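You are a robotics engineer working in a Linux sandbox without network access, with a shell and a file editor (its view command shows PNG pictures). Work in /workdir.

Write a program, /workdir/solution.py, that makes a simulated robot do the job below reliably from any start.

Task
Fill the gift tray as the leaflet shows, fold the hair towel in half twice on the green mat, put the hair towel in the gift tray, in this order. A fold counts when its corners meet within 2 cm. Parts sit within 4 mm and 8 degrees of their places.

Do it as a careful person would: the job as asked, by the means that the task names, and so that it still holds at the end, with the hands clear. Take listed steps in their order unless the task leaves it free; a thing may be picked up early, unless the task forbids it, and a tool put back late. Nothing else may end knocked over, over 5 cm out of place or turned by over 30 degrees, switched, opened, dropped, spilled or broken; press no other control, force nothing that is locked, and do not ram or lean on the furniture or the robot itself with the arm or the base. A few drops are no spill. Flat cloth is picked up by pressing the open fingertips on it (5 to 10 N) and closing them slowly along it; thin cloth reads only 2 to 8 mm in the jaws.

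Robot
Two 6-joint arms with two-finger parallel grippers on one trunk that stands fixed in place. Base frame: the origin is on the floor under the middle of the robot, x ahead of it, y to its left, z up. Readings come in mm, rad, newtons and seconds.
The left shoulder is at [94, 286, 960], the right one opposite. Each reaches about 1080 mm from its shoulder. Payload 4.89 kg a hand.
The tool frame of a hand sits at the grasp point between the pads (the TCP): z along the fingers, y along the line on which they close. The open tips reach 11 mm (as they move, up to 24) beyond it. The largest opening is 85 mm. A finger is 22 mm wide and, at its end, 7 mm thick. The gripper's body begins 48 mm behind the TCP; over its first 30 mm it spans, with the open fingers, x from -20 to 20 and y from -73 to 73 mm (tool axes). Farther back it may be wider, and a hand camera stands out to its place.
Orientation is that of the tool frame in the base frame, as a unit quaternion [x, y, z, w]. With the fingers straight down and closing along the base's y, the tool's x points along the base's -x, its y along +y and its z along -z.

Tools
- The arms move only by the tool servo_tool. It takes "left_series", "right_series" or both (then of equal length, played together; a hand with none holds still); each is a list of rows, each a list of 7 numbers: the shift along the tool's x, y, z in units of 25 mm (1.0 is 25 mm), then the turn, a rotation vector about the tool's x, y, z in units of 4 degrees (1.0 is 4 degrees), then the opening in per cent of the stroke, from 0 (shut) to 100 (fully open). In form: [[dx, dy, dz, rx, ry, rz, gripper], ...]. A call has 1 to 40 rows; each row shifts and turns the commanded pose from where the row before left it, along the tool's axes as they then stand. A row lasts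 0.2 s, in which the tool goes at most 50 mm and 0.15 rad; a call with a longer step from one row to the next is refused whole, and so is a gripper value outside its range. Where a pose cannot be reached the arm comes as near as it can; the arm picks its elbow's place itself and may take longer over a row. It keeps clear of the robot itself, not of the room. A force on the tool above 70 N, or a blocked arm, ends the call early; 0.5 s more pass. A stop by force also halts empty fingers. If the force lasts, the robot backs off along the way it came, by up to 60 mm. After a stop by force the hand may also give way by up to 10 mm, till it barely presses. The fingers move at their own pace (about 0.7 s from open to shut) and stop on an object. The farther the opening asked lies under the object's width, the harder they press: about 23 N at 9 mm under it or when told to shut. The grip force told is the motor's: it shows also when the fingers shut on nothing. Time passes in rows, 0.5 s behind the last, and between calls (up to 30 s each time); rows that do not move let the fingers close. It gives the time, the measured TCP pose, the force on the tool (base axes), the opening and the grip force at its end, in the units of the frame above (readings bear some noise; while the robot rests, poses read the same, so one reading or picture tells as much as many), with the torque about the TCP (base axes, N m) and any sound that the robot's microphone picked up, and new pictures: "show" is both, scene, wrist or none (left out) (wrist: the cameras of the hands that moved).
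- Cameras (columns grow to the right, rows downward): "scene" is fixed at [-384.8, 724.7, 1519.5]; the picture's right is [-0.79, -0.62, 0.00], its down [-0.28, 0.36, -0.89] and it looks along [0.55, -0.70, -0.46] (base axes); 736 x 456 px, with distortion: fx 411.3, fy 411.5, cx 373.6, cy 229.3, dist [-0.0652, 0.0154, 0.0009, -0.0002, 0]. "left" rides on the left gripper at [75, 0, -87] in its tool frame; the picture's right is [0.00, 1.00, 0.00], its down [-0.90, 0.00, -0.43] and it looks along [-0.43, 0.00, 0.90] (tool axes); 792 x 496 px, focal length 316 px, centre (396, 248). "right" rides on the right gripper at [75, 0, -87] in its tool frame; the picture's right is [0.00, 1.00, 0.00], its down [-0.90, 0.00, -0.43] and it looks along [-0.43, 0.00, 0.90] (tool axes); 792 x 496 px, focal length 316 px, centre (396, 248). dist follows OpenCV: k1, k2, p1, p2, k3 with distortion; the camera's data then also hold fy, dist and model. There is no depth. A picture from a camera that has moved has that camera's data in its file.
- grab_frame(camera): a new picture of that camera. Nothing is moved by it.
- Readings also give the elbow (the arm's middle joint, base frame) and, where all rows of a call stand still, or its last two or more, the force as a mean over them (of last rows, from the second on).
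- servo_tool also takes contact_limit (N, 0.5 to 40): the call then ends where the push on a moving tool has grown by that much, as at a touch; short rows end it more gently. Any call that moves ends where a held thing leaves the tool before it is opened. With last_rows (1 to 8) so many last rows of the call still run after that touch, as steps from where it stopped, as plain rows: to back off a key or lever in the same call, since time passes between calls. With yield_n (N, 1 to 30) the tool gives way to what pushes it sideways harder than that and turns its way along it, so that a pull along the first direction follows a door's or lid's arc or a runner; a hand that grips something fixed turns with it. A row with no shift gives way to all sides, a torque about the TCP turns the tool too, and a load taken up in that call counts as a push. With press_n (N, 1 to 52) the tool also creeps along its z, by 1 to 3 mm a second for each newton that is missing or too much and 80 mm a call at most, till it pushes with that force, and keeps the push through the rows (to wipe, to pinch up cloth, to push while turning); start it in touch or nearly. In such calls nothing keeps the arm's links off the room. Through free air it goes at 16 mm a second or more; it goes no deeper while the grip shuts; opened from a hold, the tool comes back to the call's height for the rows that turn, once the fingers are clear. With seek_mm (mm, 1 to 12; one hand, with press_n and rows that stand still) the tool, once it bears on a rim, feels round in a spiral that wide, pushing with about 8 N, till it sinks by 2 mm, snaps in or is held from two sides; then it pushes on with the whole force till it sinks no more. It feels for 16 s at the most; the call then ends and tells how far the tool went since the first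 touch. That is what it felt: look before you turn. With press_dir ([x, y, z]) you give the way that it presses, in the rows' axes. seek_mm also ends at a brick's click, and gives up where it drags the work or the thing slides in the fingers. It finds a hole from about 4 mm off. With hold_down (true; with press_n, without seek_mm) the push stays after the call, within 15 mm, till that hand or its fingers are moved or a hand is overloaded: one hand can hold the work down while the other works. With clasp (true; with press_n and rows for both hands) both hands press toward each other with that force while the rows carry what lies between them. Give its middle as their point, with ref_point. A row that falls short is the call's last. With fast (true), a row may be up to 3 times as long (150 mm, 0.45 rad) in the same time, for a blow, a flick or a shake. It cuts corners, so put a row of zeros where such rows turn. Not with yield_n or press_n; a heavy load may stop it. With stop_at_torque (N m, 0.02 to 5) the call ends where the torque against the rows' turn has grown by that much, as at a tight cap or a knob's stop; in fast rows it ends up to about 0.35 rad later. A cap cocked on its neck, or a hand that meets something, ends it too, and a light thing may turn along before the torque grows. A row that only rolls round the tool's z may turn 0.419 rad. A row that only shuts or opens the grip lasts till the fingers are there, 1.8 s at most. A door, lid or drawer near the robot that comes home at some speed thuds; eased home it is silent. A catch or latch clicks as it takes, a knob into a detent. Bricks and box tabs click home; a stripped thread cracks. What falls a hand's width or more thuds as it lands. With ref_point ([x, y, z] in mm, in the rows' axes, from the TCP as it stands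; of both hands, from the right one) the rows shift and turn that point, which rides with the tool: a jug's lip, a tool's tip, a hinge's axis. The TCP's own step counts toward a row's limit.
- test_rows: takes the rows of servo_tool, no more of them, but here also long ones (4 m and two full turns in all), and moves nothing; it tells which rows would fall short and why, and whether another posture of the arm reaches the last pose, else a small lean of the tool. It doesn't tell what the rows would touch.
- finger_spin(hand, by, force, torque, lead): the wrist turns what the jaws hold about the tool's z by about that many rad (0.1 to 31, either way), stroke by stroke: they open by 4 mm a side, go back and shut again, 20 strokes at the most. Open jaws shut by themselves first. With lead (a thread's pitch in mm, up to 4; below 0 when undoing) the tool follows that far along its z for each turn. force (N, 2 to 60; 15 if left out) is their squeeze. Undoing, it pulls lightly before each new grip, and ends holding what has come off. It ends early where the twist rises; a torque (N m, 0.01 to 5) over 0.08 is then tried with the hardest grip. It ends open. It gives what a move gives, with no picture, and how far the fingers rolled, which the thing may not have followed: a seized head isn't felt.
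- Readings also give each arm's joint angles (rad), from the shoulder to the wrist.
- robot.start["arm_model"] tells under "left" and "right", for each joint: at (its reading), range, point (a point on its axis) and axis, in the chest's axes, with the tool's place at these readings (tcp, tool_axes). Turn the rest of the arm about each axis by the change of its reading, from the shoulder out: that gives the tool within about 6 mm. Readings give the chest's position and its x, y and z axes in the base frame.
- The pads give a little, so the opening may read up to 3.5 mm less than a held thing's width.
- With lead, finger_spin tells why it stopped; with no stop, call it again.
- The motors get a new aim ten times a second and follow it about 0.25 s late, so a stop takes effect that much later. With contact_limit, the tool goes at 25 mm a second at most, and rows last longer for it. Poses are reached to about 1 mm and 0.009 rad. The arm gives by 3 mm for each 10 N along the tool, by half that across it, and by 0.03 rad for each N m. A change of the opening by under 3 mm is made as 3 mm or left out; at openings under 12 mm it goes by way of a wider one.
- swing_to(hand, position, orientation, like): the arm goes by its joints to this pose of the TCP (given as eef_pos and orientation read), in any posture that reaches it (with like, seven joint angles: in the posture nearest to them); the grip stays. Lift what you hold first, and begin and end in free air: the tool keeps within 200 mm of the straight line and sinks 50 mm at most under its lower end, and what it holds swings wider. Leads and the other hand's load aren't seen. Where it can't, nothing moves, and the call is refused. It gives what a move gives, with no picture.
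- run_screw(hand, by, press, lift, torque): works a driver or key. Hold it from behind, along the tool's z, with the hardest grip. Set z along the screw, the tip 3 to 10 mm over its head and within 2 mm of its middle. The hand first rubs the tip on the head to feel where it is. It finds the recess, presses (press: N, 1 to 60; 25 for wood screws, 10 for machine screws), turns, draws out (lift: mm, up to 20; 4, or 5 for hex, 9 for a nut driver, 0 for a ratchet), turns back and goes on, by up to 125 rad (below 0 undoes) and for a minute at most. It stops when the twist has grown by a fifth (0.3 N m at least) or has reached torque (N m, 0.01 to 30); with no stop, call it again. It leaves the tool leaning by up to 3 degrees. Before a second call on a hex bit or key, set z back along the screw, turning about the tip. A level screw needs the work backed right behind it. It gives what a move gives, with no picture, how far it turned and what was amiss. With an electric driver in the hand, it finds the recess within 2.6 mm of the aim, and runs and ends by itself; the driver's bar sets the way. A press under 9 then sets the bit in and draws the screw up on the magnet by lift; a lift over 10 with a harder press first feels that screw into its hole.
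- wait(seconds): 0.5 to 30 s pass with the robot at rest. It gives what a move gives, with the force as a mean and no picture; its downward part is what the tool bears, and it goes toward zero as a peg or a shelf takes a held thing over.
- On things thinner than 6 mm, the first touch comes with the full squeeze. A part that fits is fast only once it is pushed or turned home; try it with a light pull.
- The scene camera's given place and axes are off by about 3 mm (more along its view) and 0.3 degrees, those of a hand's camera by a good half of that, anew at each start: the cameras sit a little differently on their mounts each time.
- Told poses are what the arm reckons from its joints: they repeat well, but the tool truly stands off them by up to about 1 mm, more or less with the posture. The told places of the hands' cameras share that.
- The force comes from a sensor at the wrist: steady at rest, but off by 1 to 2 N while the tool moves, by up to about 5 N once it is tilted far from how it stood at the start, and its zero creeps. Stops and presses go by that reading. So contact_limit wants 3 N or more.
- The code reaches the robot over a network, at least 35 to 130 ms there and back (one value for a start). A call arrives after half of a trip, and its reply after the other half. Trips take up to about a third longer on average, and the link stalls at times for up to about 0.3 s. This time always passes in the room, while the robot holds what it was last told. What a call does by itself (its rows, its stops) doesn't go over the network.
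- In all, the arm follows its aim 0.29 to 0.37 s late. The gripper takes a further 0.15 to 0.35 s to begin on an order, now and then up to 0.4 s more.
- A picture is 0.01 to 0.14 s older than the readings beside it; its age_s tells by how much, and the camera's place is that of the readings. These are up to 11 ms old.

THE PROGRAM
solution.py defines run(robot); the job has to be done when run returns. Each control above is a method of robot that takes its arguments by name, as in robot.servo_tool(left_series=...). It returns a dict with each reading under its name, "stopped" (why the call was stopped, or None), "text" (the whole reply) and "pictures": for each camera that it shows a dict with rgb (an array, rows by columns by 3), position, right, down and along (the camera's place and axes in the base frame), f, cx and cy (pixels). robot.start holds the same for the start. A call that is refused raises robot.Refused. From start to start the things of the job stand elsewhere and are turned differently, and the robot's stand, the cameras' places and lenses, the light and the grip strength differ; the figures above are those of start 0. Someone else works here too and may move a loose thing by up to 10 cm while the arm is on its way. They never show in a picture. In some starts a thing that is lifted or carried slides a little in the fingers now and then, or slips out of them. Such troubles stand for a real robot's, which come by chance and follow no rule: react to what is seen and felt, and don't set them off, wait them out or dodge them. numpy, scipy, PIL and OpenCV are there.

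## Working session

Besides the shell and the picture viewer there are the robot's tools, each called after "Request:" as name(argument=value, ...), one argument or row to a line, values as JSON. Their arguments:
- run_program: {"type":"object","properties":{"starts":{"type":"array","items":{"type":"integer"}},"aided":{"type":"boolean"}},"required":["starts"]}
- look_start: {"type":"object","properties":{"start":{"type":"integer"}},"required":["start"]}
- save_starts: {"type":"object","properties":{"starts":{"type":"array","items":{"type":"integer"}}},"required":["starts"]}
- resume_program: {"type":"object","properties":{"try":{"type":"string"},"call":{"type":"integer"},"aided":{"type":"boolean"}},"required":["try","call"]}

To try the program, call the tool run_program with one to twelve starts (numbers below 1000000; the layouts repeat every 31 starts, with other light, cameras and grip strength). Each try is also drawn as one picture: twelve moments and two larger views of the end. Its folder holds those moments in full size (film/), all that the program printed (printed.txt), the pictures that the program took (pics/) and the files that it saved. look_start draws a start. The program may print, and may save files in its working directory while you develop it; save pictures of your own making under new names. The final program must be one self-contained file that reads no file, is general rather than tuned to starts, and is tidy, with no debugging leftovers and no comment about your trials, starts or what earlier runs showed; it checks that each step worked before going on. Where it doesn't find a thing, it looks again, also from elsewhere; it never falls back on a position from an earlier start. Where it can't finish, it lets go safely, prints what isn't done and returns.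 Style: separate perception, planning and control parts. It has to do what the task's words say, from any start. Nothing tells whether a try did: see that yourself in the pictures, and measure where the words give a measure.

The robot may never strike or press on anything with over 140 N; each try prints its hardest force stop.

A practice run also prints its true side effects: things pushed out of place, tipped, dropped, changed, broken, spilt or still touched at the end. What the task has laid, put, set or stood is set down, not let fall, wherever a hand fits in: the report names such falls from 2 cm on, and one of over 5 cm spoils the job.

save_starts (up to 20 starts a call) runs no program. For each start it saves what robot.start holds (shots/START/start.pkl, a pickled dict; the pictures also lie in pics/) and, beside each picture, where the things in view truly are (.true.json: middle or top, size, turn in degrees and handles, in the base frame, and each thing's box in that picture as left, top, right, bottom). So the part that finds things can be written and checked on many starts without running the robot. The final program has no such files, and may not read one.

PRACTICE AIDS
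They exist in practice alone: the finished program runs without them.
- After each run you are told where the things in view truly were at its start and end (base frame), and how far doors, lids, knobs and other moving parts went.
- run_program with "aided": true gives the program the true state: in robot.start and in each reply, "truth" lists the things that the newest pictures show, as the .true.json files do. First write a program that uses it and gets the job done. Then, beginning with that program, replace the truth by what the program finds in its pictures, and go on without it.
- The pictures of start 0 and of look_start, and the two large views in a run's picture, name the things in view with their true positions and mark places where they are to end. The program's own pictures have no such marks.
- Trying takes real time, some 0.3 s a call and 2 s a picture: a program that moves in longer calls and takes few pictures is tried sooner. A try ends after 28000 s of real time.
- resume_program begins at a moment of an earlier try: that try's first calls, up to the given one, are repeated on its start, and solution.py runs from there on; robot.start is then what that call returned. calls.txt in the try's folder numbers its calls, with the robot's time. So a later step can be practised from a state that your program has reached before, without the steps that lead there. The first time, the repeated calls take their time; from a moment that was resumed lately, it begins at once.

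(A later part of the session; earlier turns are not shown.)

```bash
cd /workdir && cat src/b_see.py && cat dev/t_ret3.py && cat dev/x11.py dev/x12.py dev/cfg.py dev/b.sh
```

```text
# ============================================================== perception

class Colours:
    """Colour classes of a picture, from ratios that the light's strength does not change."""

    def __init__(self, rgb):
        r, g, b = np.moveaxis(rgb + 4.0, -1, 0)
        self.rgb, self.red, self.yellow, self.level = rgb, np.log(r / g), np.log(g / b), g

    def mat(self):
        return (self.red < -0.07) & (np.abs(self.yellow - 0.1) < 0.22) & (self.level > 25)

    def terry(self):
        return (self.yellow > 0.63) & (self.red > 0.08) & (self.red < 0.55)

    def wood(self):
        return (self.red > 0.1) & (self.red < 0.7) & (self.yellow > 0.12) & (self.yellow < 0.63)

    def pale(self):
        return (self.red > -0.13) & (self.red + self.yellow < 0.42) & (self.yellow > -0.1) & (self.level > 90)

    def cream(self):
        return self.pale() & (self.yellow > 0.1) & (self.red + self.yellow < 0.34)

    def hued(self, hue, spread=30, level=0.1):
        h, s, v = np.moveaxis(cv2.cvtColor(self.rgb / np.float32(255), cv2.COLOR_RGB2HSV), -1, 0)
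        return (np.abs(wrap(h - hue, 360)) < spread) & (s > np.where(v > 0.6, 0.15, 0.25)) & (v > level)

    def own(self, part):
        """The colour that tells a part from the others."""
        return self.pale() & (self.yellow < 0.26) if part.hue is None else self.hued(part.hue, 18, 0.25)


@dataclass
class Plan:
    """A top view of one level: rows run along the frame's u, columns along its v."""
    rgb: np.ndarray
    seen: np.ndarray
    frame: Frame
    step: float

    def place(self, row, column):
        rows, columns = self.seen.shape
        return self.frame.point((row - (rows - 1) / 2) * self.step, (column - (columns - 1) / 2) * self.step)

    def places(self):
        return self.place(*np.indices(self.seen.shape))


class View:
    """A hand camera's picture; `error` is how far the camera's given place is off, `gains` undo its colour cast."""

    def __init__(self, picture, opening, error=0.0, gains=None):
        self.rgb = (picture["rgb"] * (1.0 if gains is None else gains)).astype(np.float32)
        self.eye = np.array(picture["position"]) - error
        self.axes = np.array([picture[k] for k in ("right", "down", "along")])
        self.focal, self.centre = picture["f"], np.array([picture["cx"], picture["cy"]]) - 0.5
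        side = np.array([[0.11, 0.075], [0.16, 0.28], [0.38, 0.31], [1.1, 0.8], [1.1, 2.0]])
        side += np.array([[0.37, 0.05], [0.48, 0.06], [0.66, 0.1], [0.5, 0.0], [0.5, 0.0]]) * opening / STROKE
        gripper = self.centre + self.focal * np.vstack([side, side[::-1] * [-1, 1]])
        self.clear = cv2.fillPoly(np.ones(self.rgb.shape[:2], np.float32), [gripper.astype(np.int32)], 0)

    def project(self, points):
        ray = (points - self.eye) @ self.axes.T
        return self.centre + self.focal * ray[..., :2] / np.maximum(ray[..., 2:], 1e-3)

    def sample(self, image, points):
        """The image's values at a grid of points in the room."""
        return cv2.remap(image, self.project(points).astype(np.float32), None, cv2.INTER_LINEAR)

    def plan(self, frame, size, z, step):
        plan = Plan(None, np.zeros((int(size[0] / step), int(size[1] / step)), bool), frame, step)
        points = at(plan.places(), z)
        blur = max(0.6, 0.4 * step * self.focal / (self.eye[2] - z))
        plan.rgb = self.sample(cv2.GaussianBlur(self.rgb, (0, 0), blur), points)
        plan.seen = self.sample(self.clear, points) > 0.99
        return plan


def disc(radius, step, inner=-1.0):
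    """An averaging kernel in the shape of a disc or ring."""
    reach = int(20 / step)
    r = np.hypot(*np.mgrid[-reach:reach + 1, -reach:reach + 1]) * step
    kernel = np.clip((radius - r) / step + 0.5, 0, 1) * np.clip((r - inner) / step + 0.5, 0, 1)
    return (kernel / kernel.sum()).astype(np.float32)


def best_rectangle(plan, votes, size, yaws, border, allowed=True):
    """The rectangle that has the most votes inside and the fewest around it, and its share of them."""
    reach = int((np.hypot(*size) / 2 + 1.5 * border) / plan.step)
    offsets = np.moveaxis(np.mgrid[-reach:reach + 1, -reach:reach + 1], 0, -1) * plan.step
    best = (-np.inf, None)
    for yaw in yaws:
        outside = (np.abs(Frame(np.zeros(2), yaw).local(offsets)) - np.array(size) / 2).max(-1)
        kernel = (np.clip(-outside / plan.step * 2, -1, 1) * (outside < border)).astype(np.float32)
        score = np.where(allowed, cv2.filter2D(votes.astype(np.float32), -1, kernel,
                                               borderType=cv2.BORDER_CONSTANT), -np.inf)
        peak = np.unravel_index(score.argmax(), score.shape)
        if score[peak] > best[0]:
            best = (score[peak], Frame(plan.place(*peak), plan.frame.yaw + yaw))
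    return best[1], best[0] * plan.step ** 2 / np.prod(size)


def find_mat_and_tray(views):
    """Rough frames of the mat and the tray, both facing the back of the table, or None."""
    room = Frame(np.array([720.0, 50.0]), 0.0), (1150, 1600)
    plans = [view.plan(*room, MAT_TOP, 5.0) for view in views]
    tones = [Colours(plan.rgb) for plan in plans]
    votes = sum(p.seen * (c.mat() * 1.0 - c.wood()) for p, c in zip(plans, tones))
    mat, share = best_rectangle(plans[0], np.sign(votes), MAT_SIZE, np.arange(0, 180, 1.5) * DEG, 30)
    if share < 0.45:
        return None
    votes, marks = 0, 0
    for view, plan, tone in zip(views, plans, tones):
        green = plan.seen & tone.mat() & mat.holds(plan.places(), MAT_SIZE)
        if green.sum() > 200:
            higher = view.plan(*room, TRAY_RIM - 8, 5.0)
            colours = Colours(higher.rgb)
            dark = colours.level < 1.1 * np.median(tone.level[green])
            votes += higher.seen * (colours.wood() * (dark * 2.0 - 1) - colours.mat())
            marks += higher.seen & (colours.hued(PARTS[1].hue) | colours.hued(PARTS[2].hue))
    places = plans[0].places()
    beside = np.linalg.norm(places - mat.o, axis=-1) < 600
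    tray, share = best_rectangle(plans[0], np.sign(votes), TRAY_SIZE, np.arange(0, 90, 1.5) * DEG, 20, beside)
    marks = (marks > 0) & (np.linalg.norm(places - tray.o, axis=-1) < 300)
    if share < 0.45 or marks.sum() < 10:
        return None
    mat = mat.facing(tray.o - np.median(places[marks], axis=0))
    return mat, tray.facing(mat.u, np.pi / 2)


def white_balance(view, mat):
    """The gains that give the mat its own colour in a view, or None where too little of it is seen."""
    plan = view.plan(mat, np.array(MAT_SIZE) - 20, MAT_TOP, 4.0)
    green = plan.seen & Colours(plan.rgb).mat()
    return MAT_COLOUR / np.median(plan.rgb[green], axis=0) if green.sum() > 300 else None


def rim_model():
    """Points on the tops of the tray's inner walls, with the directions across these walls."""
    ring = heading(np.arange(0, 360, 10) * DEG).T
    points = [at([WELL_ROW, part.seat] + WELL_RADIUS * ring, WELL_RIM) for part in PARTS[:3]]
    across = [ring] * 3
    for axis, side in itertools.product(np.eye(2), (-1, 1)):
        along = np.outer(np.linspace(-0.42, 0.42, 12), axis[::-1] * POCKET_SIZE)
        points.append(at([WELL_ROW, PARTS[3].seat] + side * axis * POCKET_SIZE / 2 + along, POCKET_RIM))
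        across.append(np.tile(axis, (12, 1)))
    points.append(at([[DIVIDER, v] for v in np.linspace(-120, 120, 48)], TRAY_RIM))
    across.append(np.tile([1.0, 0.0], (48, 1)))
    return np.vstack(points), at(np.vstack(across), 0.0)


def match(view, image, guess, probes, reach, angle, hidden=False):
    """Shift and turn a pattern to where the image is brightest on its first probes against the others."""
    level, clear = np.log(cv2.GaussianBlur(image, (0, 0), 0.7) + 4), view.clear * np.logical_not(hidden)

    def contrast(moves):
        frames = [guess.moved(*move) for move in moves]
        on, *off = (np.array([at(f.point(p[:, 0], p[:, 1]), p[:, 2]) for f in frames]) for p in probes)
        step = view.sample(level, on) - np.mean([view.sample(level, p) for p in off], axis=0)
        seen = view.sample(clear, on) > 0.99
        return (0.4 * np.tanh(step / 0.4) * seen).sum(1) / np.maximum(seen.sum(1), 0.4 * seen.shape[1])

    move, spans = np.zeros(3), np.array([reach, reach, angle])
    for counts in ((int(1.5 * reach) | 1,) * 2 + (9,), (7, 7, 7), (7, 7, 7)):
        axes = [np.unique(np.linspace(-span, span, count)) for span, count in zip(spans, counts)]
        moves = move + np.array(list(itertools.product(*axes)))
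        scores = contrast(moves)
        move, spans = moves[scores.argmax()], spans * 2 / (np.array(counts) - 1)
    return guess.moved(*move), float(scores.max())


def fit_tray(view, guess, reach=6.0):
    """The tray's frame from the light tops of its inner walls, or None where they are not near the guess."""
    points, across = rim_model()
    parts = ndimage.binary_dilation(ndimage.binary_opening(Colours(view.rgb).pale(), iterations=3), iterations=4)
    tray, score = match(view, view.rgb[..., 0], guess, (points, points - 2.8 * across, points + 2.8 * across),
                        reach, 0.4 * reach * DEG, parts)
    return tray if score > 0.12 else None


def find_bottle(view, hue, around, size, foot):
    """Where a bottle of this hue stands: a white cap over a coloured shoulder."""
    step = 1.0
    caps = view.plan(around, size, foot + BOTTLE_HEIGHT, step)
    white = np.log(caps.rgb.min(-1) + 4)
    standing_out = cv2.filter2D(white, -1, disc(CAP_RADIUS - 1, step) - disc(CAP_RADIUS + 4, step, CAP_RADIUS + 1))
    capped = cv2.filter2D(Colours(caps.rgb).pale() * np.float32(caps.seen), -1, disc(CAP_RADIUS - 2, step))
    colour = Colours(view.plan(around, size, foot + SHOULDER_HEIGHT, step).rgb).hued(hue)
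    ringed = cv2.filter2D(np.float32(colour), -1, disc(BOTTLE_RADIUS - 0.5, step, CAP_RADIUS + 1.5))
    score = np.clip(standing_out, 0, None) * ringed * (capped > 0.8)
    peak = np.unravel_index(score.argmax(), score.shape)
    if score[peak] < 0.08:
        return None
    ring = heading(np.arange(0, 360, 10) * DEG).T
    probes = [at((CAP_RADIUS + side) * ring, foot + BOTTLE_HEIGHT) for side in (-1.5, 1.5)]
    return match(view, view.rgb.min(-1), Frame(caps.place(*peak), 0.0), probes, 2.5, 0.0)[0]


def find_soap(view, around, size, foot):
    """The frame of the standing soap's pale top, u across it."""
    top = foot + SOAP_SIZE[2]
    plan = view.plan(around, size, top, 1.5)
    colours = Colours(plan.rgb)
    cream = colours.cream() & (colours.level > 0.5 * np.percentile(colours.level[plan.seen], 99.5))
    soap, share = best_rectangle(plan, plan.seen * (cream * 2.0 - 1), SOAP_SIZE[:2], np.arange(0, 180, 6) * DEG, 6)
    if share < 1.0:
        return None
    probes = [[], []]
    for axis, side, share in itertools.product(np.eye(2), (-1, 1), np.linspace(-0.4, 0.4, 10)):
        edge = (side * axis / 2 + share * axis[::-1]) * SOAP_SIZE[:2]
        probes[0].append(edge - 1.5 * side * axis)
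        probes[1].append(edge + 1.5 * side * axis)
    paleness = view.rgb[..., 2] ** 2 / (view.rgb[..., 0] + 4)
    return match(view, paleness, soap, [at(p, top) for p in probes], 3.5, 6 * DEG)[0]


def find_part(view, part, around, size, foot=TABLE):
    if part.hue is None:
        return find_soap(view, around, size, foot)
    return find_bottle(view, part.hue, around, size, foot)


def patches(view, part, around):
    """The places on the table that show enough of a part's colour, the likeliest first."""
    plan = view.plan(around, (520, 900), TABLE + 25, 2.0)
    own = ndimage.binary_closing(Colours(plan.rgb).own(part), np.ones((4, 4))) & plan.seen
    labels, count = ndimage.label(ndimage.binary_opening(own, np.ones((6, 6))))
    found = [plan.places()[labels == k + 1] for k in range(count)]
    return sorted((patch.mean(0) for patch in found if 450 < len(patch) * plan.step ** 2 < 4500),
                  key=lambda xy: length(xy - around.o))


class Cutout:
    """A view's mask around a place on the table, as votes of 1 and -1; what is not seen has no vote."""

    def __init__(self, view, near, mask):
        middle = view.project(at(near, TABLE + 25)).round()
        self.view, self.origin = view, middle - 110
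        padded = np.pad(np.float32(2.0 * mask - 1) * view.clear, 1)
        self.votes = cv2.getRectSubPix(padded, (221, 221), middle + 1)

    def within(self, points):
        """The votes inside the outline of a convex shape."""
        outline = cv2.convexHull(np.int32(16 * (self.view.project(points) - self.origin)))
        return self.votes[cv2.fillConvexPoly(np.zeros(self.votes.shape, np.uint8), outline, 1, shift=4) > 0]


def best_pose(score, near, reach, angles):
    """The pose near a place that scores highest; its yaw, and any pitch and roll, are kept within bounds."""
    def posed(x):
        return Pose(x[:3], Rotation.from_euler("ZYX", np.r_[x[3:], 0, 0][:3]).as_matrix())

    bounds = [*np.add.outer(near, (-reach, reach)), (TABLE + 12, TABLE + 66), *angles]
    return posed(optimize.differential_evolution(lambda x: -score(posed(x)), bounds, strategy="rand1bin",
                                                 popsize=10, maxiter=70, tol=0.005, seed=0, polish=False).x)


def fallen_bottle(views, part, near):
    """The pose of a bottle's middle, z toward its cap, from its outline in several views; or None."""
    ring = heading(np.arange(0, 360, 30) * DEG).T
    foot, label, shoulder = (at(BOTTLE_RADIUS * ring, z - BOTTLE_HEIGHT / 2) for z in (0, 30, SHOULDER_HEIGHT))
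    shapes = np.vstack([foot, shoulder, at(CAP_RADIUS * ring, BOTTLE_HEIGHT / 2)]), np.vstack([foot, label])
    cutouts = []
    for view in views:
        colours = Colours(view.rgb)
        masks = ndimage.binary_closing(colours.own(part) | colours.pale(), np.ones((7, 7))), colours.own(part)
        cutouts += [(shape, Cutout(view, near, mask)) for shape, mask in zip(shapes, masks)]

    def votes(pose):
        return np.concatenate([cutout.within(pose.p + shape @ pose.R.T) for shape, cutout in cutouts])

    for reach in (40, 10):
        bottle = best_pose(lambda pose: votes(pose).sum(), near, reach, [(-4, 4), (0, np.pi)])
        near = bottle.p[:2]
    return bottle if votes(bottle).sum() > 0 else None


def soap_stripe(views, soap, end):
    """How red the soap's two broad faces are near one of its ends along z."""
    redness = []
    for view, side in itertools.product(views, (1, -1)):
        lines = np.array([[[side * SOAP_SIZE[0] / 2, y, end * z] for y in range(-20, 21, 2)] for z in range(10, 17)])
        if side * soap.R[:, 0] @ unit(view.eye - soap.p) > 0.15:
            colours = Colours(view.sample(view.rgb, soap.p + lines @ soap.R.T))
            redness.append(np.ptp(np.median(colours.red - 0.5 * colours.yellow, axis=1)))
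    return max(redness, default=0.0)


def box_votes(cutouts, size, pose):
    """For each face of a box that a camera sees: how much it is turned upward, and the votes inside it."""
    corners = pose.p + BOX * size @ pose.R.T
    return [(side * pose.R[2, axis], cutout.within(corners[side * BOX[:, axis] > 0]))
            for cutout in cutouts for axis, side in itertools.product(range(3), (1, -1))
            if side * pose.R[:, axis] @ (cutout.view.eye - pose.p) > size[axis] / 2]


def fallen_soap(views, part, near):
    """The pose of the soap's middle, z away from its red stripe; or None.

    A face that is turned upward has to be pale, whereas one in the shade may look like the table.
    """
    cutouts = [Cutout(view, near, ndimage.binary_closing(Colours(view.rgb).own(part), np.ones((7, 7))))
               for view in views]
    fits = []
    for order in ([0, 1, 2], [1, 2, 0], [0, 2, 1]):
        size = np.take(SOAP_SIZE, order) - 1

        def score(pose):
            return sum(np.maximum(votes, -np.interp(upward, (0.1, 0.45), (0.15, 1))).sum()
                       for upward, votes in box_votes(cutouts, size, pose))

        level = best_pose(score, near, 35, [(-2, 2)])
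        angles = [bearing(level.R[:, 0]) + np.array([-0.5, 0.5]), (-0.8, 0.8), (-0.8, 0.8)]
        leaning = best_pose(score, level.p[:2], 12, angles)
        fits += [(score(level), level, size, order), (0.96 * score(leaning), leaning, size, order)]
    _, pose, size, order = max(fits, key=lambda fit: fit[0])
    lit = np.concatenate([votes for upward, votes in box_votes(cutouts, size, pose) if upward > 0.5])
    inner, outer = ((np.concatenate([c.within(pose.p + scale * BOX * size @ pose.R.T) for c in cutouts]) > 0)
                    for scale in (1.15, 1.6))
    soap = Pose(pose.p, pose.R[:, np.argsort(order)])
    soap.R[:, 0] = np.cross(soap.R[:, 1], soap.R[:, 2])
    if soap_stripe(views, soap, 1) > soap_stripe(views, soap, -1) + 0.1 * soap.R[2, 2]:
        soap.R[:, 1:] *= -1
    alone = outer.sum() - inner.sum() < 0.35 * (outer.size - inner.size)
    return soap if alone and lit.sum() > 0.75 * lit.size else None


def find_fallen(views, part, near, foot):
    """The pose of a part's middle however it stands or lies, z toward its top; or None."""
    tops = [find_bottle(view, part.hue, Frame(near, 0.0), (90, 90), foot) for view in views if part.hue is not None]
    if tops and all(tops) and np.ptp([top.o for top in tops], axis=0).max() < 6:
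        return Pose(at(np.mean([top.o for top in tops], axis=0), foot + part.height / 2), np.eye(3))
    return (fallen_soap if part.hue is None else fallen_bottle)(views, part, near) if views else None


import sys; sys.argv=sys.argv[:1]
exec(open('dev/dry.py').read().split("if __name__")[0])
import pickle,glob
soap=PARTS[3]; rng=np.random.default_rng(0)
def room_for(i):
    T=things(i); m=T.get('green mat') or dict(top=[855,175],yaw=0); M=Frame(np.array(m['top'][:2],float),m['yaw']*DEG+np.pi/2)
    r=Room(Fake(i).start); r.mat=M; r.tray=M.moved(55,390); return r
E=lambda *a:Rotation.from_euler('ZYX',a,degrees=True).as_matrix()
cases=[('flat by gel',(-107,-68),777,E(20,90,0)),('lean17',(-92,-92),771,E(0,17,0)),('lean43',(-103,-86),780,E(45,35,25)),('lean44',(-93,-89),775,E(0,44,0)),('flat outside',(-159,-88),754,E(0,90,0)),('end outside',(-170,-88),765,E(30,0,90)),('bay flat',(34,0),759,E(90,90,0)),('bay flat2',(34,0),759,E(-20,90,0)),('bay upside',(34,0),765,E(0,180,0)),('pocket upside',(-99,-90),765,E(0,180,0))]
for i in (0,7,17,20):
    room=room_for(i); B=[room.tray.point(WELL_ROW,p.seat) for p in PARTS[:3]]; out=[]
    for name,uv,z,R in cases:
        log.clear(); t=time.time(); lying=Pose(at(room.tray.point(*uv),z),turn(UP,room.tray.yaw)@R); p=plan_retrieval(room,soap,lying,B)
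        out.append(f"{name}:"+(f"{p[1]:.0f}{''.join(map(str,log))} up{(p[3].R@p[2].R.T@lying.R)[2,2]:.1f} j{jaw_room(room.tray,p[2],p[1]+16,B):.0f}" if p else 'NONE')+f' {time.time()-t:.0f}s')
    print(i,' | '.join(out))
import pickle
DROP, LOG = [0], []
def note_carry(f, part, way, stops):
    hands, h = f.hands, f.hand
    if part.hue is None and DROP[0]:
        DROP[0] = 0
        o = hands.room.tray.point(rng.uniform(-150, -80), rng.uniform(-110, -70))
        tr = hands.tracks({h: [stops[0], Pose(at(o, stops[0].p[2] - rng.uniform(0, 25)), stops[0].toward(stops[-1], rng.uniform(.5, 1)).R)]}, 120)[h]; tr = tr + tr[-1:] * 2
        hands.play({h: tr}, {h: [hands.jaws[h]] * (len(tr) - 5) + [45] * 5}); print('\nDROP', end=' '); raise Setback('x')
_ff, _init = find_fallen, View.__init__
def init(s, picture, opening, error=0., gains=None): _init(s, picture, opening, error, gains); s.raw = ({k: v for k, v in picture.items()}, opening, error, gains)
View.__init__ = init
def find_fallen(views, part, near, foot):
    LOG.append((part.name, near, [v.raw for v in views], truth_part(F, part), vars(F.room.tray).copy())); pickle.dump(LOG, open('falls.pkl', 'wb'))
    return _ff(views, part, near, foot)
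def run(robot):
    global rng, F
    rng = np.random.default_rng(int(robot.start['left_eef_pos'][0] * 10 + robot.start['right_eef_pos'][1] * 77) % 100000)
    hands = Hands(robot, Room(robot.start)); bench = Bench(hands); bench.survey(); F = Filler(hands, bench); F.take_stock(); hands.calibrate(F.hand, F.room.tray.point(WELL_ROW, 0), F.LOOK_HEIGHT)
    for p in PARTS[1:3]: F.persist(p)
    F.TRIES = 5
    for k in range(4):
        DROP[0] = 1; F.persist(PARTS[3]); t = truth_part(F, PARTS[3]); print(' END', t and (t['tilt'], F.seat(PARTS[3]).local(np.array(t['centre'])).round().tolist()))
        if PARTS[3] in F.upset or hands.reply['time'] > 420: break
MODEL = {'left': {'at': [-0.12619, 0.12531, 0.0, 1.60448, 1.73049, 1.57132, -0.12671], 'range': [[-2.96706, 2.96706], [-1.65806, 1.95477], [0.0, 0.0], [0.03491, 2.86234], [-1.15192, 4.76475], [-2.96706, 2.96706], [-3.05433, 3.05433]], 'point': [[60.0, 420.0, 0.0], [77.4, 283.1, 0.0], [77.4, 283.1, 0.0], [113.6, 419.7, 421.7], [497.6, 468.4, 359.6], [513.6, 342.5, 359.6], [612.8, 355.1, 259.6]], 'axis': [[0.0, 0.0, -1.0], [-0.1258, 0.9921, 0.0], [0.0, 0.0, 0.0], [-0.1258, 0.9921, 0.0], [0.1258, -0.9921, 0.0], [0.9921, 0.1258, 0.0005], [-0.0004, -0.0005, 1.0]], 'slides': [False, False, False, False, False, False, False], 'tcp': [612.9, 355.2, 117.6], 'tool_axes': [[-1.0, 0.0005, -0.0004], [0.0005, 1.0, 0.0005], [0.0004, 0.0005, -1.0]]}, 'right': {'at': [0.04887, 0.20525, 0.0, 1.56312, 1.76872, 1.56992, 0.04957], 'range': [[-2.96706, 2.96706], [-1.65806, 1.95477], [0.0, 0.0], [0.03491, 2.86234], [-1.15192, 4.76475], [-2.96706, 2.96706], [-3.05433, 3.05433]], 'point': [[60.0, -420.0, 0.0], [53.3, -282.2, 0.0], [53.3, -282.2, 0.0], [146.2, -408.8, 416.1], [530.1, -390.0, 339.2], [523.9, -263.1, 339.2], [623.8, -258.2, 239.2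]], 'axis': [[0.0, 0.0, 1.0], [-0.0489, 0.9988, 0.0], [0.0, 0.0, 0.0], [-0.0489, 0.9988, 0.0], [0.0489, -0.9988, 0.0], [-0.9988, -0.0489, -0.0004], [0.0004, 0.0008, -1.0]], 'slides': [False, False, False, False, False, False, False], 'tcp': [623.8, -258.1, 97.1], 'tool_axes': [[-1.0, 0.0007, -0.0004], [0.0007, 1.0, 0.0008], [0.0004, 0.0008, -1.0]]}}
def note_carry(f, part, way, stops): pass
_feel, _grip = Hands.feel, Filler.grip
def feel(s, hand, goal, limit, speed=25.):
    hit = _feel(s, hand, goal, limit, speed); print(f' feel {hit} {(s.pose(hand).p - goal.p).round()} F{s.force(hand).round()} T{np.round(s.reply[hand + "_wrist_torque"], 2)}', end=''); return hit
def grip(f, hand, part, width):
    f.hands.robot.grab_frame(camera=hand); f.hands.robot.grab_frame(camera='scene')
    try: _grip(f, hand, part, width)
    finally: print(f' open {f.hands.opening(hand)}/{width}', end='')
Hands.feel, Filler.grip = feel, grip
def run(robot):
    st = {**robot.grab_frame(camera='right'), **robot.wait(seconds=0.5)}; st['arm_model'] = MODEL
    class R:
        start = st
        def __getattr__(s, k): return getattr(robot, k)
    hands = Hands(R(), Room(st)); bench = Bench(hands); hands.room.mat = Frame(np.array([855., 75]), np.pi / 2); hands.room.tray = hands.room.mat.moved(55, 390)
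    F = Filler(hands, bench); F.take_stock(); hands.calibrate(F.hand, F.room.tray.point(WELL_ROW, 0), F.LOOK_HEIGHT)
    F.TRIES = 2; F.upset.add(PARTS[3]); F.persist(PARTS[3]); t = truth_part(F, PARTS[3]); print(' END', t and (t['tilt'], F.seat(PARTS[3]).local(np.array(t['centre'])).round().tolist()))
FILL, TMAX = True, 1500
# build solution.py from src/ (+ dev/note.py + extra debug files)
cd /workdir; cat src/*.py dev/note.py "$@" > solution.py; python3 -m py_compile solution.py; date
```

```bash
cd /workdir && cat /tmp/ed5.py | head -20; echo ----; cat dev/t_end.py; echo ----; cat dev/t_len.py; echo ----; cat dev/t_edge.py; echo ---; cat dev/note.py; ls runs | tail -45; ls runs/063_start1014
```

```text
exec(open('/tmp/ed1.py').read().split("P='src")[0])
def between(path, a, b, new):
    s = open(path).read(); i = s.index(a); j = s.index(b, i) if b else len(s)
    open(path, 'w').write(s[:i] + new + s[j:])
P='src/b_see.py'
sub(P, "(s > 0.25) & (v > level)", "(s > np.where(v > 0.6, 0.15, 0.25)) & (v > level)")
between(P, '''    def posed(x):''', '''    def votes(pose):''', '''    def posed(x):
        return Pose(x[:3], Rotation.from_euler("ZY", x[3:]).as_matrix())

''')
between(P, '''    bounds = [*np.add.outer(near''', '''    return pose, votes(pose).mean()''', '''    for reach in (40, 10):
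        bounds = [*np.add.outer(near, (-reach, reach)), (TABLE + 12, TABLE + 66), (-4, 4), (0, np.pi)]
        pose = posed(optimize.differential_evolution(lambda x: -votes(posed(x)).sum(), bounds, strategy="rand1bin",
                                                     popsize=10, maxiter=70, tol=0.005, seed=0, polish=False).x)
        near = pose.p[:2]
''')
----
import sys; sys.path.insert(0,'dev')
from truth import things,start
exec(open('solution.py').read())
R=Room(start(3)); a=R.arms['left']; print('hand',a.hand,'wrist',a.wrist,'off',a.wrist_offset,a.shoulder_offset,'upper',a.upper,a.fore,a.base, R.arms['right'].wrist_offset)
for i in (3,17,18,24,34):
    T=things(i); print(i,{k:(v.get('middle') or v.get('top'),v.get('yaw'),v.get('size')) for k,v in T.items() if 'leaflet' in k or 'mat' in k})
M=Frame(np.array([855,75.]),np.pi/2)
for u in (150,165,180,200):
  for tilt in (0,10,20,-10):
    p=Pose(np.array([790,75+u,765.]),tool_axes(0,tilt*DEG)); b=R.body('left',p)
    if b is None: print(u,tilt,None); continue
    H=b[...,2]-TABLE; U=M.local(b)[...,0]; e=R.RADII[:,None]-np.minimum(np.maximum(.87*(226-U)+.49*H,H-275),510-U); k=np.unravel_index(e.argmax(),e.shape)
    print(u,tilt,k,round(e.max()),'u',round(U[k]),'h',round(H[k]))
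----
import sys,glob,re,pickle; sys.path.insert(0,'dev')
exec(open('solution.py').read()); note=lambda *a,**k:None
from load import load; from mont import mont
M=Frame(np.array([775.,-155]),0.); ims=[]; L=[]
def items():
    for run,ks in (('041',(0,1,3,4,7,8,9)),('042',(0,1,2,3,6,7,9,10))):
        for k in ks:
            r=f'runs/{run}_start{31*k}'; t=open(r+'/printed.txt').read()
            m=re.search(r'(?:held|rel) (\[\[.*?\]\]) z .* at (\[.*?\])',t); d=re.search(r'(?:done|swept) (\[\[.*?\]\])',t)
            c0=np.array(eval(m[2]),float); q=np.array(eval(d[1]),float); h=np.array(eval(m[1]),float)
            p=[p for p in map(load,sorted(glob.glob(r+'/pics/*right.json'))) if p['position'][2]<TABLE+170][-1]; g=white_balance(View(load(r+'/pics/000_right.json'),85),M)
            yield f'{run}.{k} {q[2,1]:.0f} {q[1,1]:.0f} {q[0,1]:.0f}',View(p,9,0,g),Frame(c0+[max(h[0,0],0)+2,min(h[0,1],0)-2],0.),q[2,1]-q[0,1]
    g=pickle.load(open('runs/048_start745/close.pkl','rb'))[0][4]['right']
    for k,p in enumerate([p for p in map(load,sorted(glob.glob('runs/049_start745/pics/*right.json'))) if p['position'][2]<TABLE+170]):
        yield f'049 {-5+7.3*(4-k):.0f}',View(p,9,0,g),Frame(np.array([906.,-408]),0.),6+7.3*(4-k)
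def span(v,F):
    out=[]
    for c,z in ((0,MAT_TOP+10),(205,MAT_TOP+14)):
        P=v.plan(F.moved(-40,c),(44,90),z,0.4); C=Colours(P.rgb); T=P.seen&(C.terry()|(C.pale()&(P.rgb[...,2]>110))); T=ndimage.binary_opening(T,iterations=2)
        out.append(np.median(T.sum(1))*0.4-45); ims.append(np.clip(P.rgb*P.seen[...,None]*(0.6+0.4*T[...,None]),0,255).astype(np.uint8)[::-1,::-1,::-1].copy()); L.append('')
    return out
if __name__=='__main__':
  for name,v,F,y in items():
    a,b=span(v,F); L[-1]=name; print(name,'| c3-c1',round(y),'hem',round(a,1),'nose',round(b,1),'D',round(205+a+b,1),'res',round(y-2*(a+b),1),'w',round(stripe_showing(v,F),1))
  mont(ims,'view/a.png',8,0.8,L)
----
import sys; sys.path.insert(0,'dev')
from t_close import *
def profile(view, frame, size, z):
    """dark-line strength for each distance along frame.v, lines running along frame.u"""
    best = 0
    for slant in np.arange(-12, 13, 2) * DEG:
        plan = view.plan(frame.moved(0, 0, slant), size, z, 0.5)
        level = np.log(plan.rgb[..., 1] + 4)
        lines = ndimage.gaussian_filter(level, (3, 4)) - ndimage.gaussian_filter(level, (3, 0.8))
        best = np.maximum(best, np.percentile(lines * plan.seen, 35, axis=0))
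    return best
def items(runs):
  for run in runs:
    for name,folds,v,c,mat,tray in closes(run):
        if folds<2: continue
        z=MAT_TOP+20+3*(folds==3)
        C=Cloth([v],mat,z-8,lambda xy:np.ones(xy.shape[:-1],bool) if folds==2 else tray.moved(BAY,0).holds(xy,BAY_SIZE))
        if not C.found: continue
        ce,sz,an=cv2.minAreaRect(np.float32(C.outline)); F=Frame(np.array(ce),(an+90*(sz[0]>sz[1]))*DEG).facing(mat.u); K=F.moved(min(sz)/2,-max(sz)/2)
        yield name,folds,v,c,K,z,sz
if __name__=='__main__':
  for name,folds,v,c,K,z,sz in items(sys.argv[1:]):
    q=K.local(c[np.argsort(c[:,2])]); S=max(length(a-b) for a in q for b in q)
    pe=profile(v,K.moved(-45,60),(50,120),z); ps=profile(v,K.moved(-30,55,np.pi/2),(50,60),z)
    pk=lambda p:[(round(k*.5),round(100*p[k],1)) for k in range(len(p)) if p[k]>0.012 and p[k]==p[max(k-6,0):k+7].max()]
    print(name,folds,f'S{S:.0f} top',q[3].round().astype(int).tolist(),'end',str(pk(pe)).replace('np.float32','').replace(' ',''),'side',str(pk(ps)).replace('np.float32','').replace(' ',''))
---
note_f2 = []
LOG = []
def note(*a, **k): print(*a, **k)
def truth_corners(f):
    t = [t for t in f.hands.dbg.get('truth') or [] if 'towel' in t['name']]
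    return np.array(t[0]['own_corners']) if t else None
def rel(c, frame):
    q = frame.local(c); return q, round(max(length(a - b) for a in q for b in q))
def note_cloth(f, cloth, sheet):
    c = truth_corners(f); s = f"t{f.hands.reply['time']:.0f} a{cloth.share:.2f} {getattr(cloth, 'dbg', '')} {sheet.sides.round().astype(int).tolist() if sheet else ''}"
    if c is not None and sheet:
        q, S = rel(c, sheet.frame); k = sheet.frame.local(sheet.corners)
        if sheet.sides[2] < 300: q = q[np.argsort(c[:, 2])]; s += f' S{S} {(q - k[1]).round().astype(int).tolist()}'
        elif sheet.sides[0] < 200: q = q[np.argsort(c[:, 2] + 100 * (q[:, 1] > 0))]; s += f' {(q - k[[1, 1, 2, 2]]).round().astype(int).tolist()}'
        else: s += f' {[(q[np.linalg.norm(q - p, axis=1).argmin()] - p).round().astype(int).tolist() for p in k]}'
    print(s.replace(', ', ','))
def note_held(f, tag): print(' ', tag, [f.hands.opening(h) for h in HANDS if f.hands.jaws[h] == 0 and f.hands.opening(h) > 0.5], end=';')
def note_rel(f, hand): pass
def grab(hands, hand):
    hands.dbg = hands.robot.grab_frame(camera=hand); return hands.dbg
def note_open(f, both):
    c = truth_corners(f); k = [] if c is None else [(int(np.linalg.norm(c[:, :2] - b.grip.p[:2], axis=1).argmin()), int(np.linalg.norm(c[:, :2] - b.grip.p[:2], axis=1).min())) for b in both]
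    note_held(f, f"open{both[0].sense:+.0f} {k}".replace(', ', ','))
def note_where():
    import traceback; return '>'.join(f'{x.name}:{x.lineno}' for x in traceback.extract_stack()[-7:-3])
def note_why(s, poses, spare=0.0):
    for h, p in poses.items():
        if s.body(h, p, spare) is None:
            tag = f"{h[0]}{p.p.round().astype(int).tolist()}"; m, s.mat = s.mat, None; b = s.body(h, p, spare); s.mat = m
            if b is not None:
                e = s.RADII[:, None] - s.clearance(b); return f'{tag} obstacle seg{e.max(1).argmax()} by {e.max():.0f}'
            r = s.arms[h].solve(p)
            return tag + (' reach' if r is None or r[0][2] < .17 + .04 * spare else ' cam' if (p.p + p.R @ [75, 0, -95])[2] < TABLE + 54 else f' joint/knuckle{r[0].round(1)}')
    return 'gap' + str([p.p.round().astype(int).tolist() for p in poses.values()])
def note_fail(hands, tracks):
    for k, poses in enumerate(zip(*tracks.values())):
        poses = {**hands.aim, **dict(zip(tracks, poses))}
        if not hands.room.allows(poses): print(' NOWAY', note_where(), k, note_why(hands.room, poses)); return
def note_stop(hands, options):
    if 'contact_limit' not in options or '70' in hands.reply['stopped']: print(' STOP', note_where(), hands.reply['stopped'][:70], {h[0]: (hands.pose(h).p.round().astype(int).tolist(), hands.force(h).round().tolist()) for h in HANDS})
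def truth_part(f, part):
    return next((t for t in f.hands.dbg.get('truth') or [] if part.name in t['name'] and 'centre' in t), None)
def note_seat(f, part):
    p = f.places[part]; print(f' {part.name[:4]}', p and f.seat(part).local(p.o).round(1).tolist(), end='')
def note_carry(f, part, way, stops):
    if not way: print(' HIGH', end='')
def note_fallen(f, part, pose, near):
    t = truth_part(f, part)
    if t and pose: print('', t['tilt'], f.room.tray.local(np.array(t['centre'])).round().tolist(), 'near', round(length(near - t['centre'][:2])), pose and ((pose.p - t['centre']).round().astype(int).tolist(), round(np.degrees(np.arccos(min(1, pose.R[2, 2]))))))
def note_stock(f):
    for part in PARTS:
        t, p = truth_part(f, part), f.places[part]
        if t and t['tilt'] < 5 and (p is None or length(p.o - t['centre'][:2]) > 8): print(f' STOCK {part.name[:4]}', p and round(length(p.o - t['centre'][:2])), end='')
def note_hop(f, plan): pass
CLOSE = []
class TimeUp(BaseException): pass
def note_step(f):
    if f.hands.reply['time'] > TMAX: raise TimeUp('time')
def note_close(f, stage, sheet):
    import pickle; hands = f.hands
    CLOSE.append((stage, hands.dbg['pictures'], truth_corners(f), hands.camera_error, hands.gains, {h: hands.pose(h).R for h in HANDS}, vars(f.room.mat), vars(f.room.tray), sheet.corners))
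    print(f'#{len(CLOSE) - 1}', end=''); pickle.dump(CLOSE, open('close.pkl', 'wb')); return 0
057_start933
057_start936
057_start940
057_start947
057_start948
057_start954
057_start964
057_start978
057_start979
057_start985
058_start1000
058_start1001
058_start1002
058_start1003
058_start1004
058_start1005
058_start1006
058_start1007
058_start1008
058_start1009
058_start1010
058_start1011
059_start1003
060_start1003
061_start1003
062_start1003
063_start1012
063_start1013
063_start1014
063_start1015
063_start1016
063_start1017
063_start1018
063_start1019
063_start1020
063_start1021
063_start1022
063_start1023
064_start1100
064_start1101
064_start1102
064_start1103
064_start1104
064_start1105
065_start1103
calls.txt
film
film.png
pics
printed.txt
solution.py
```

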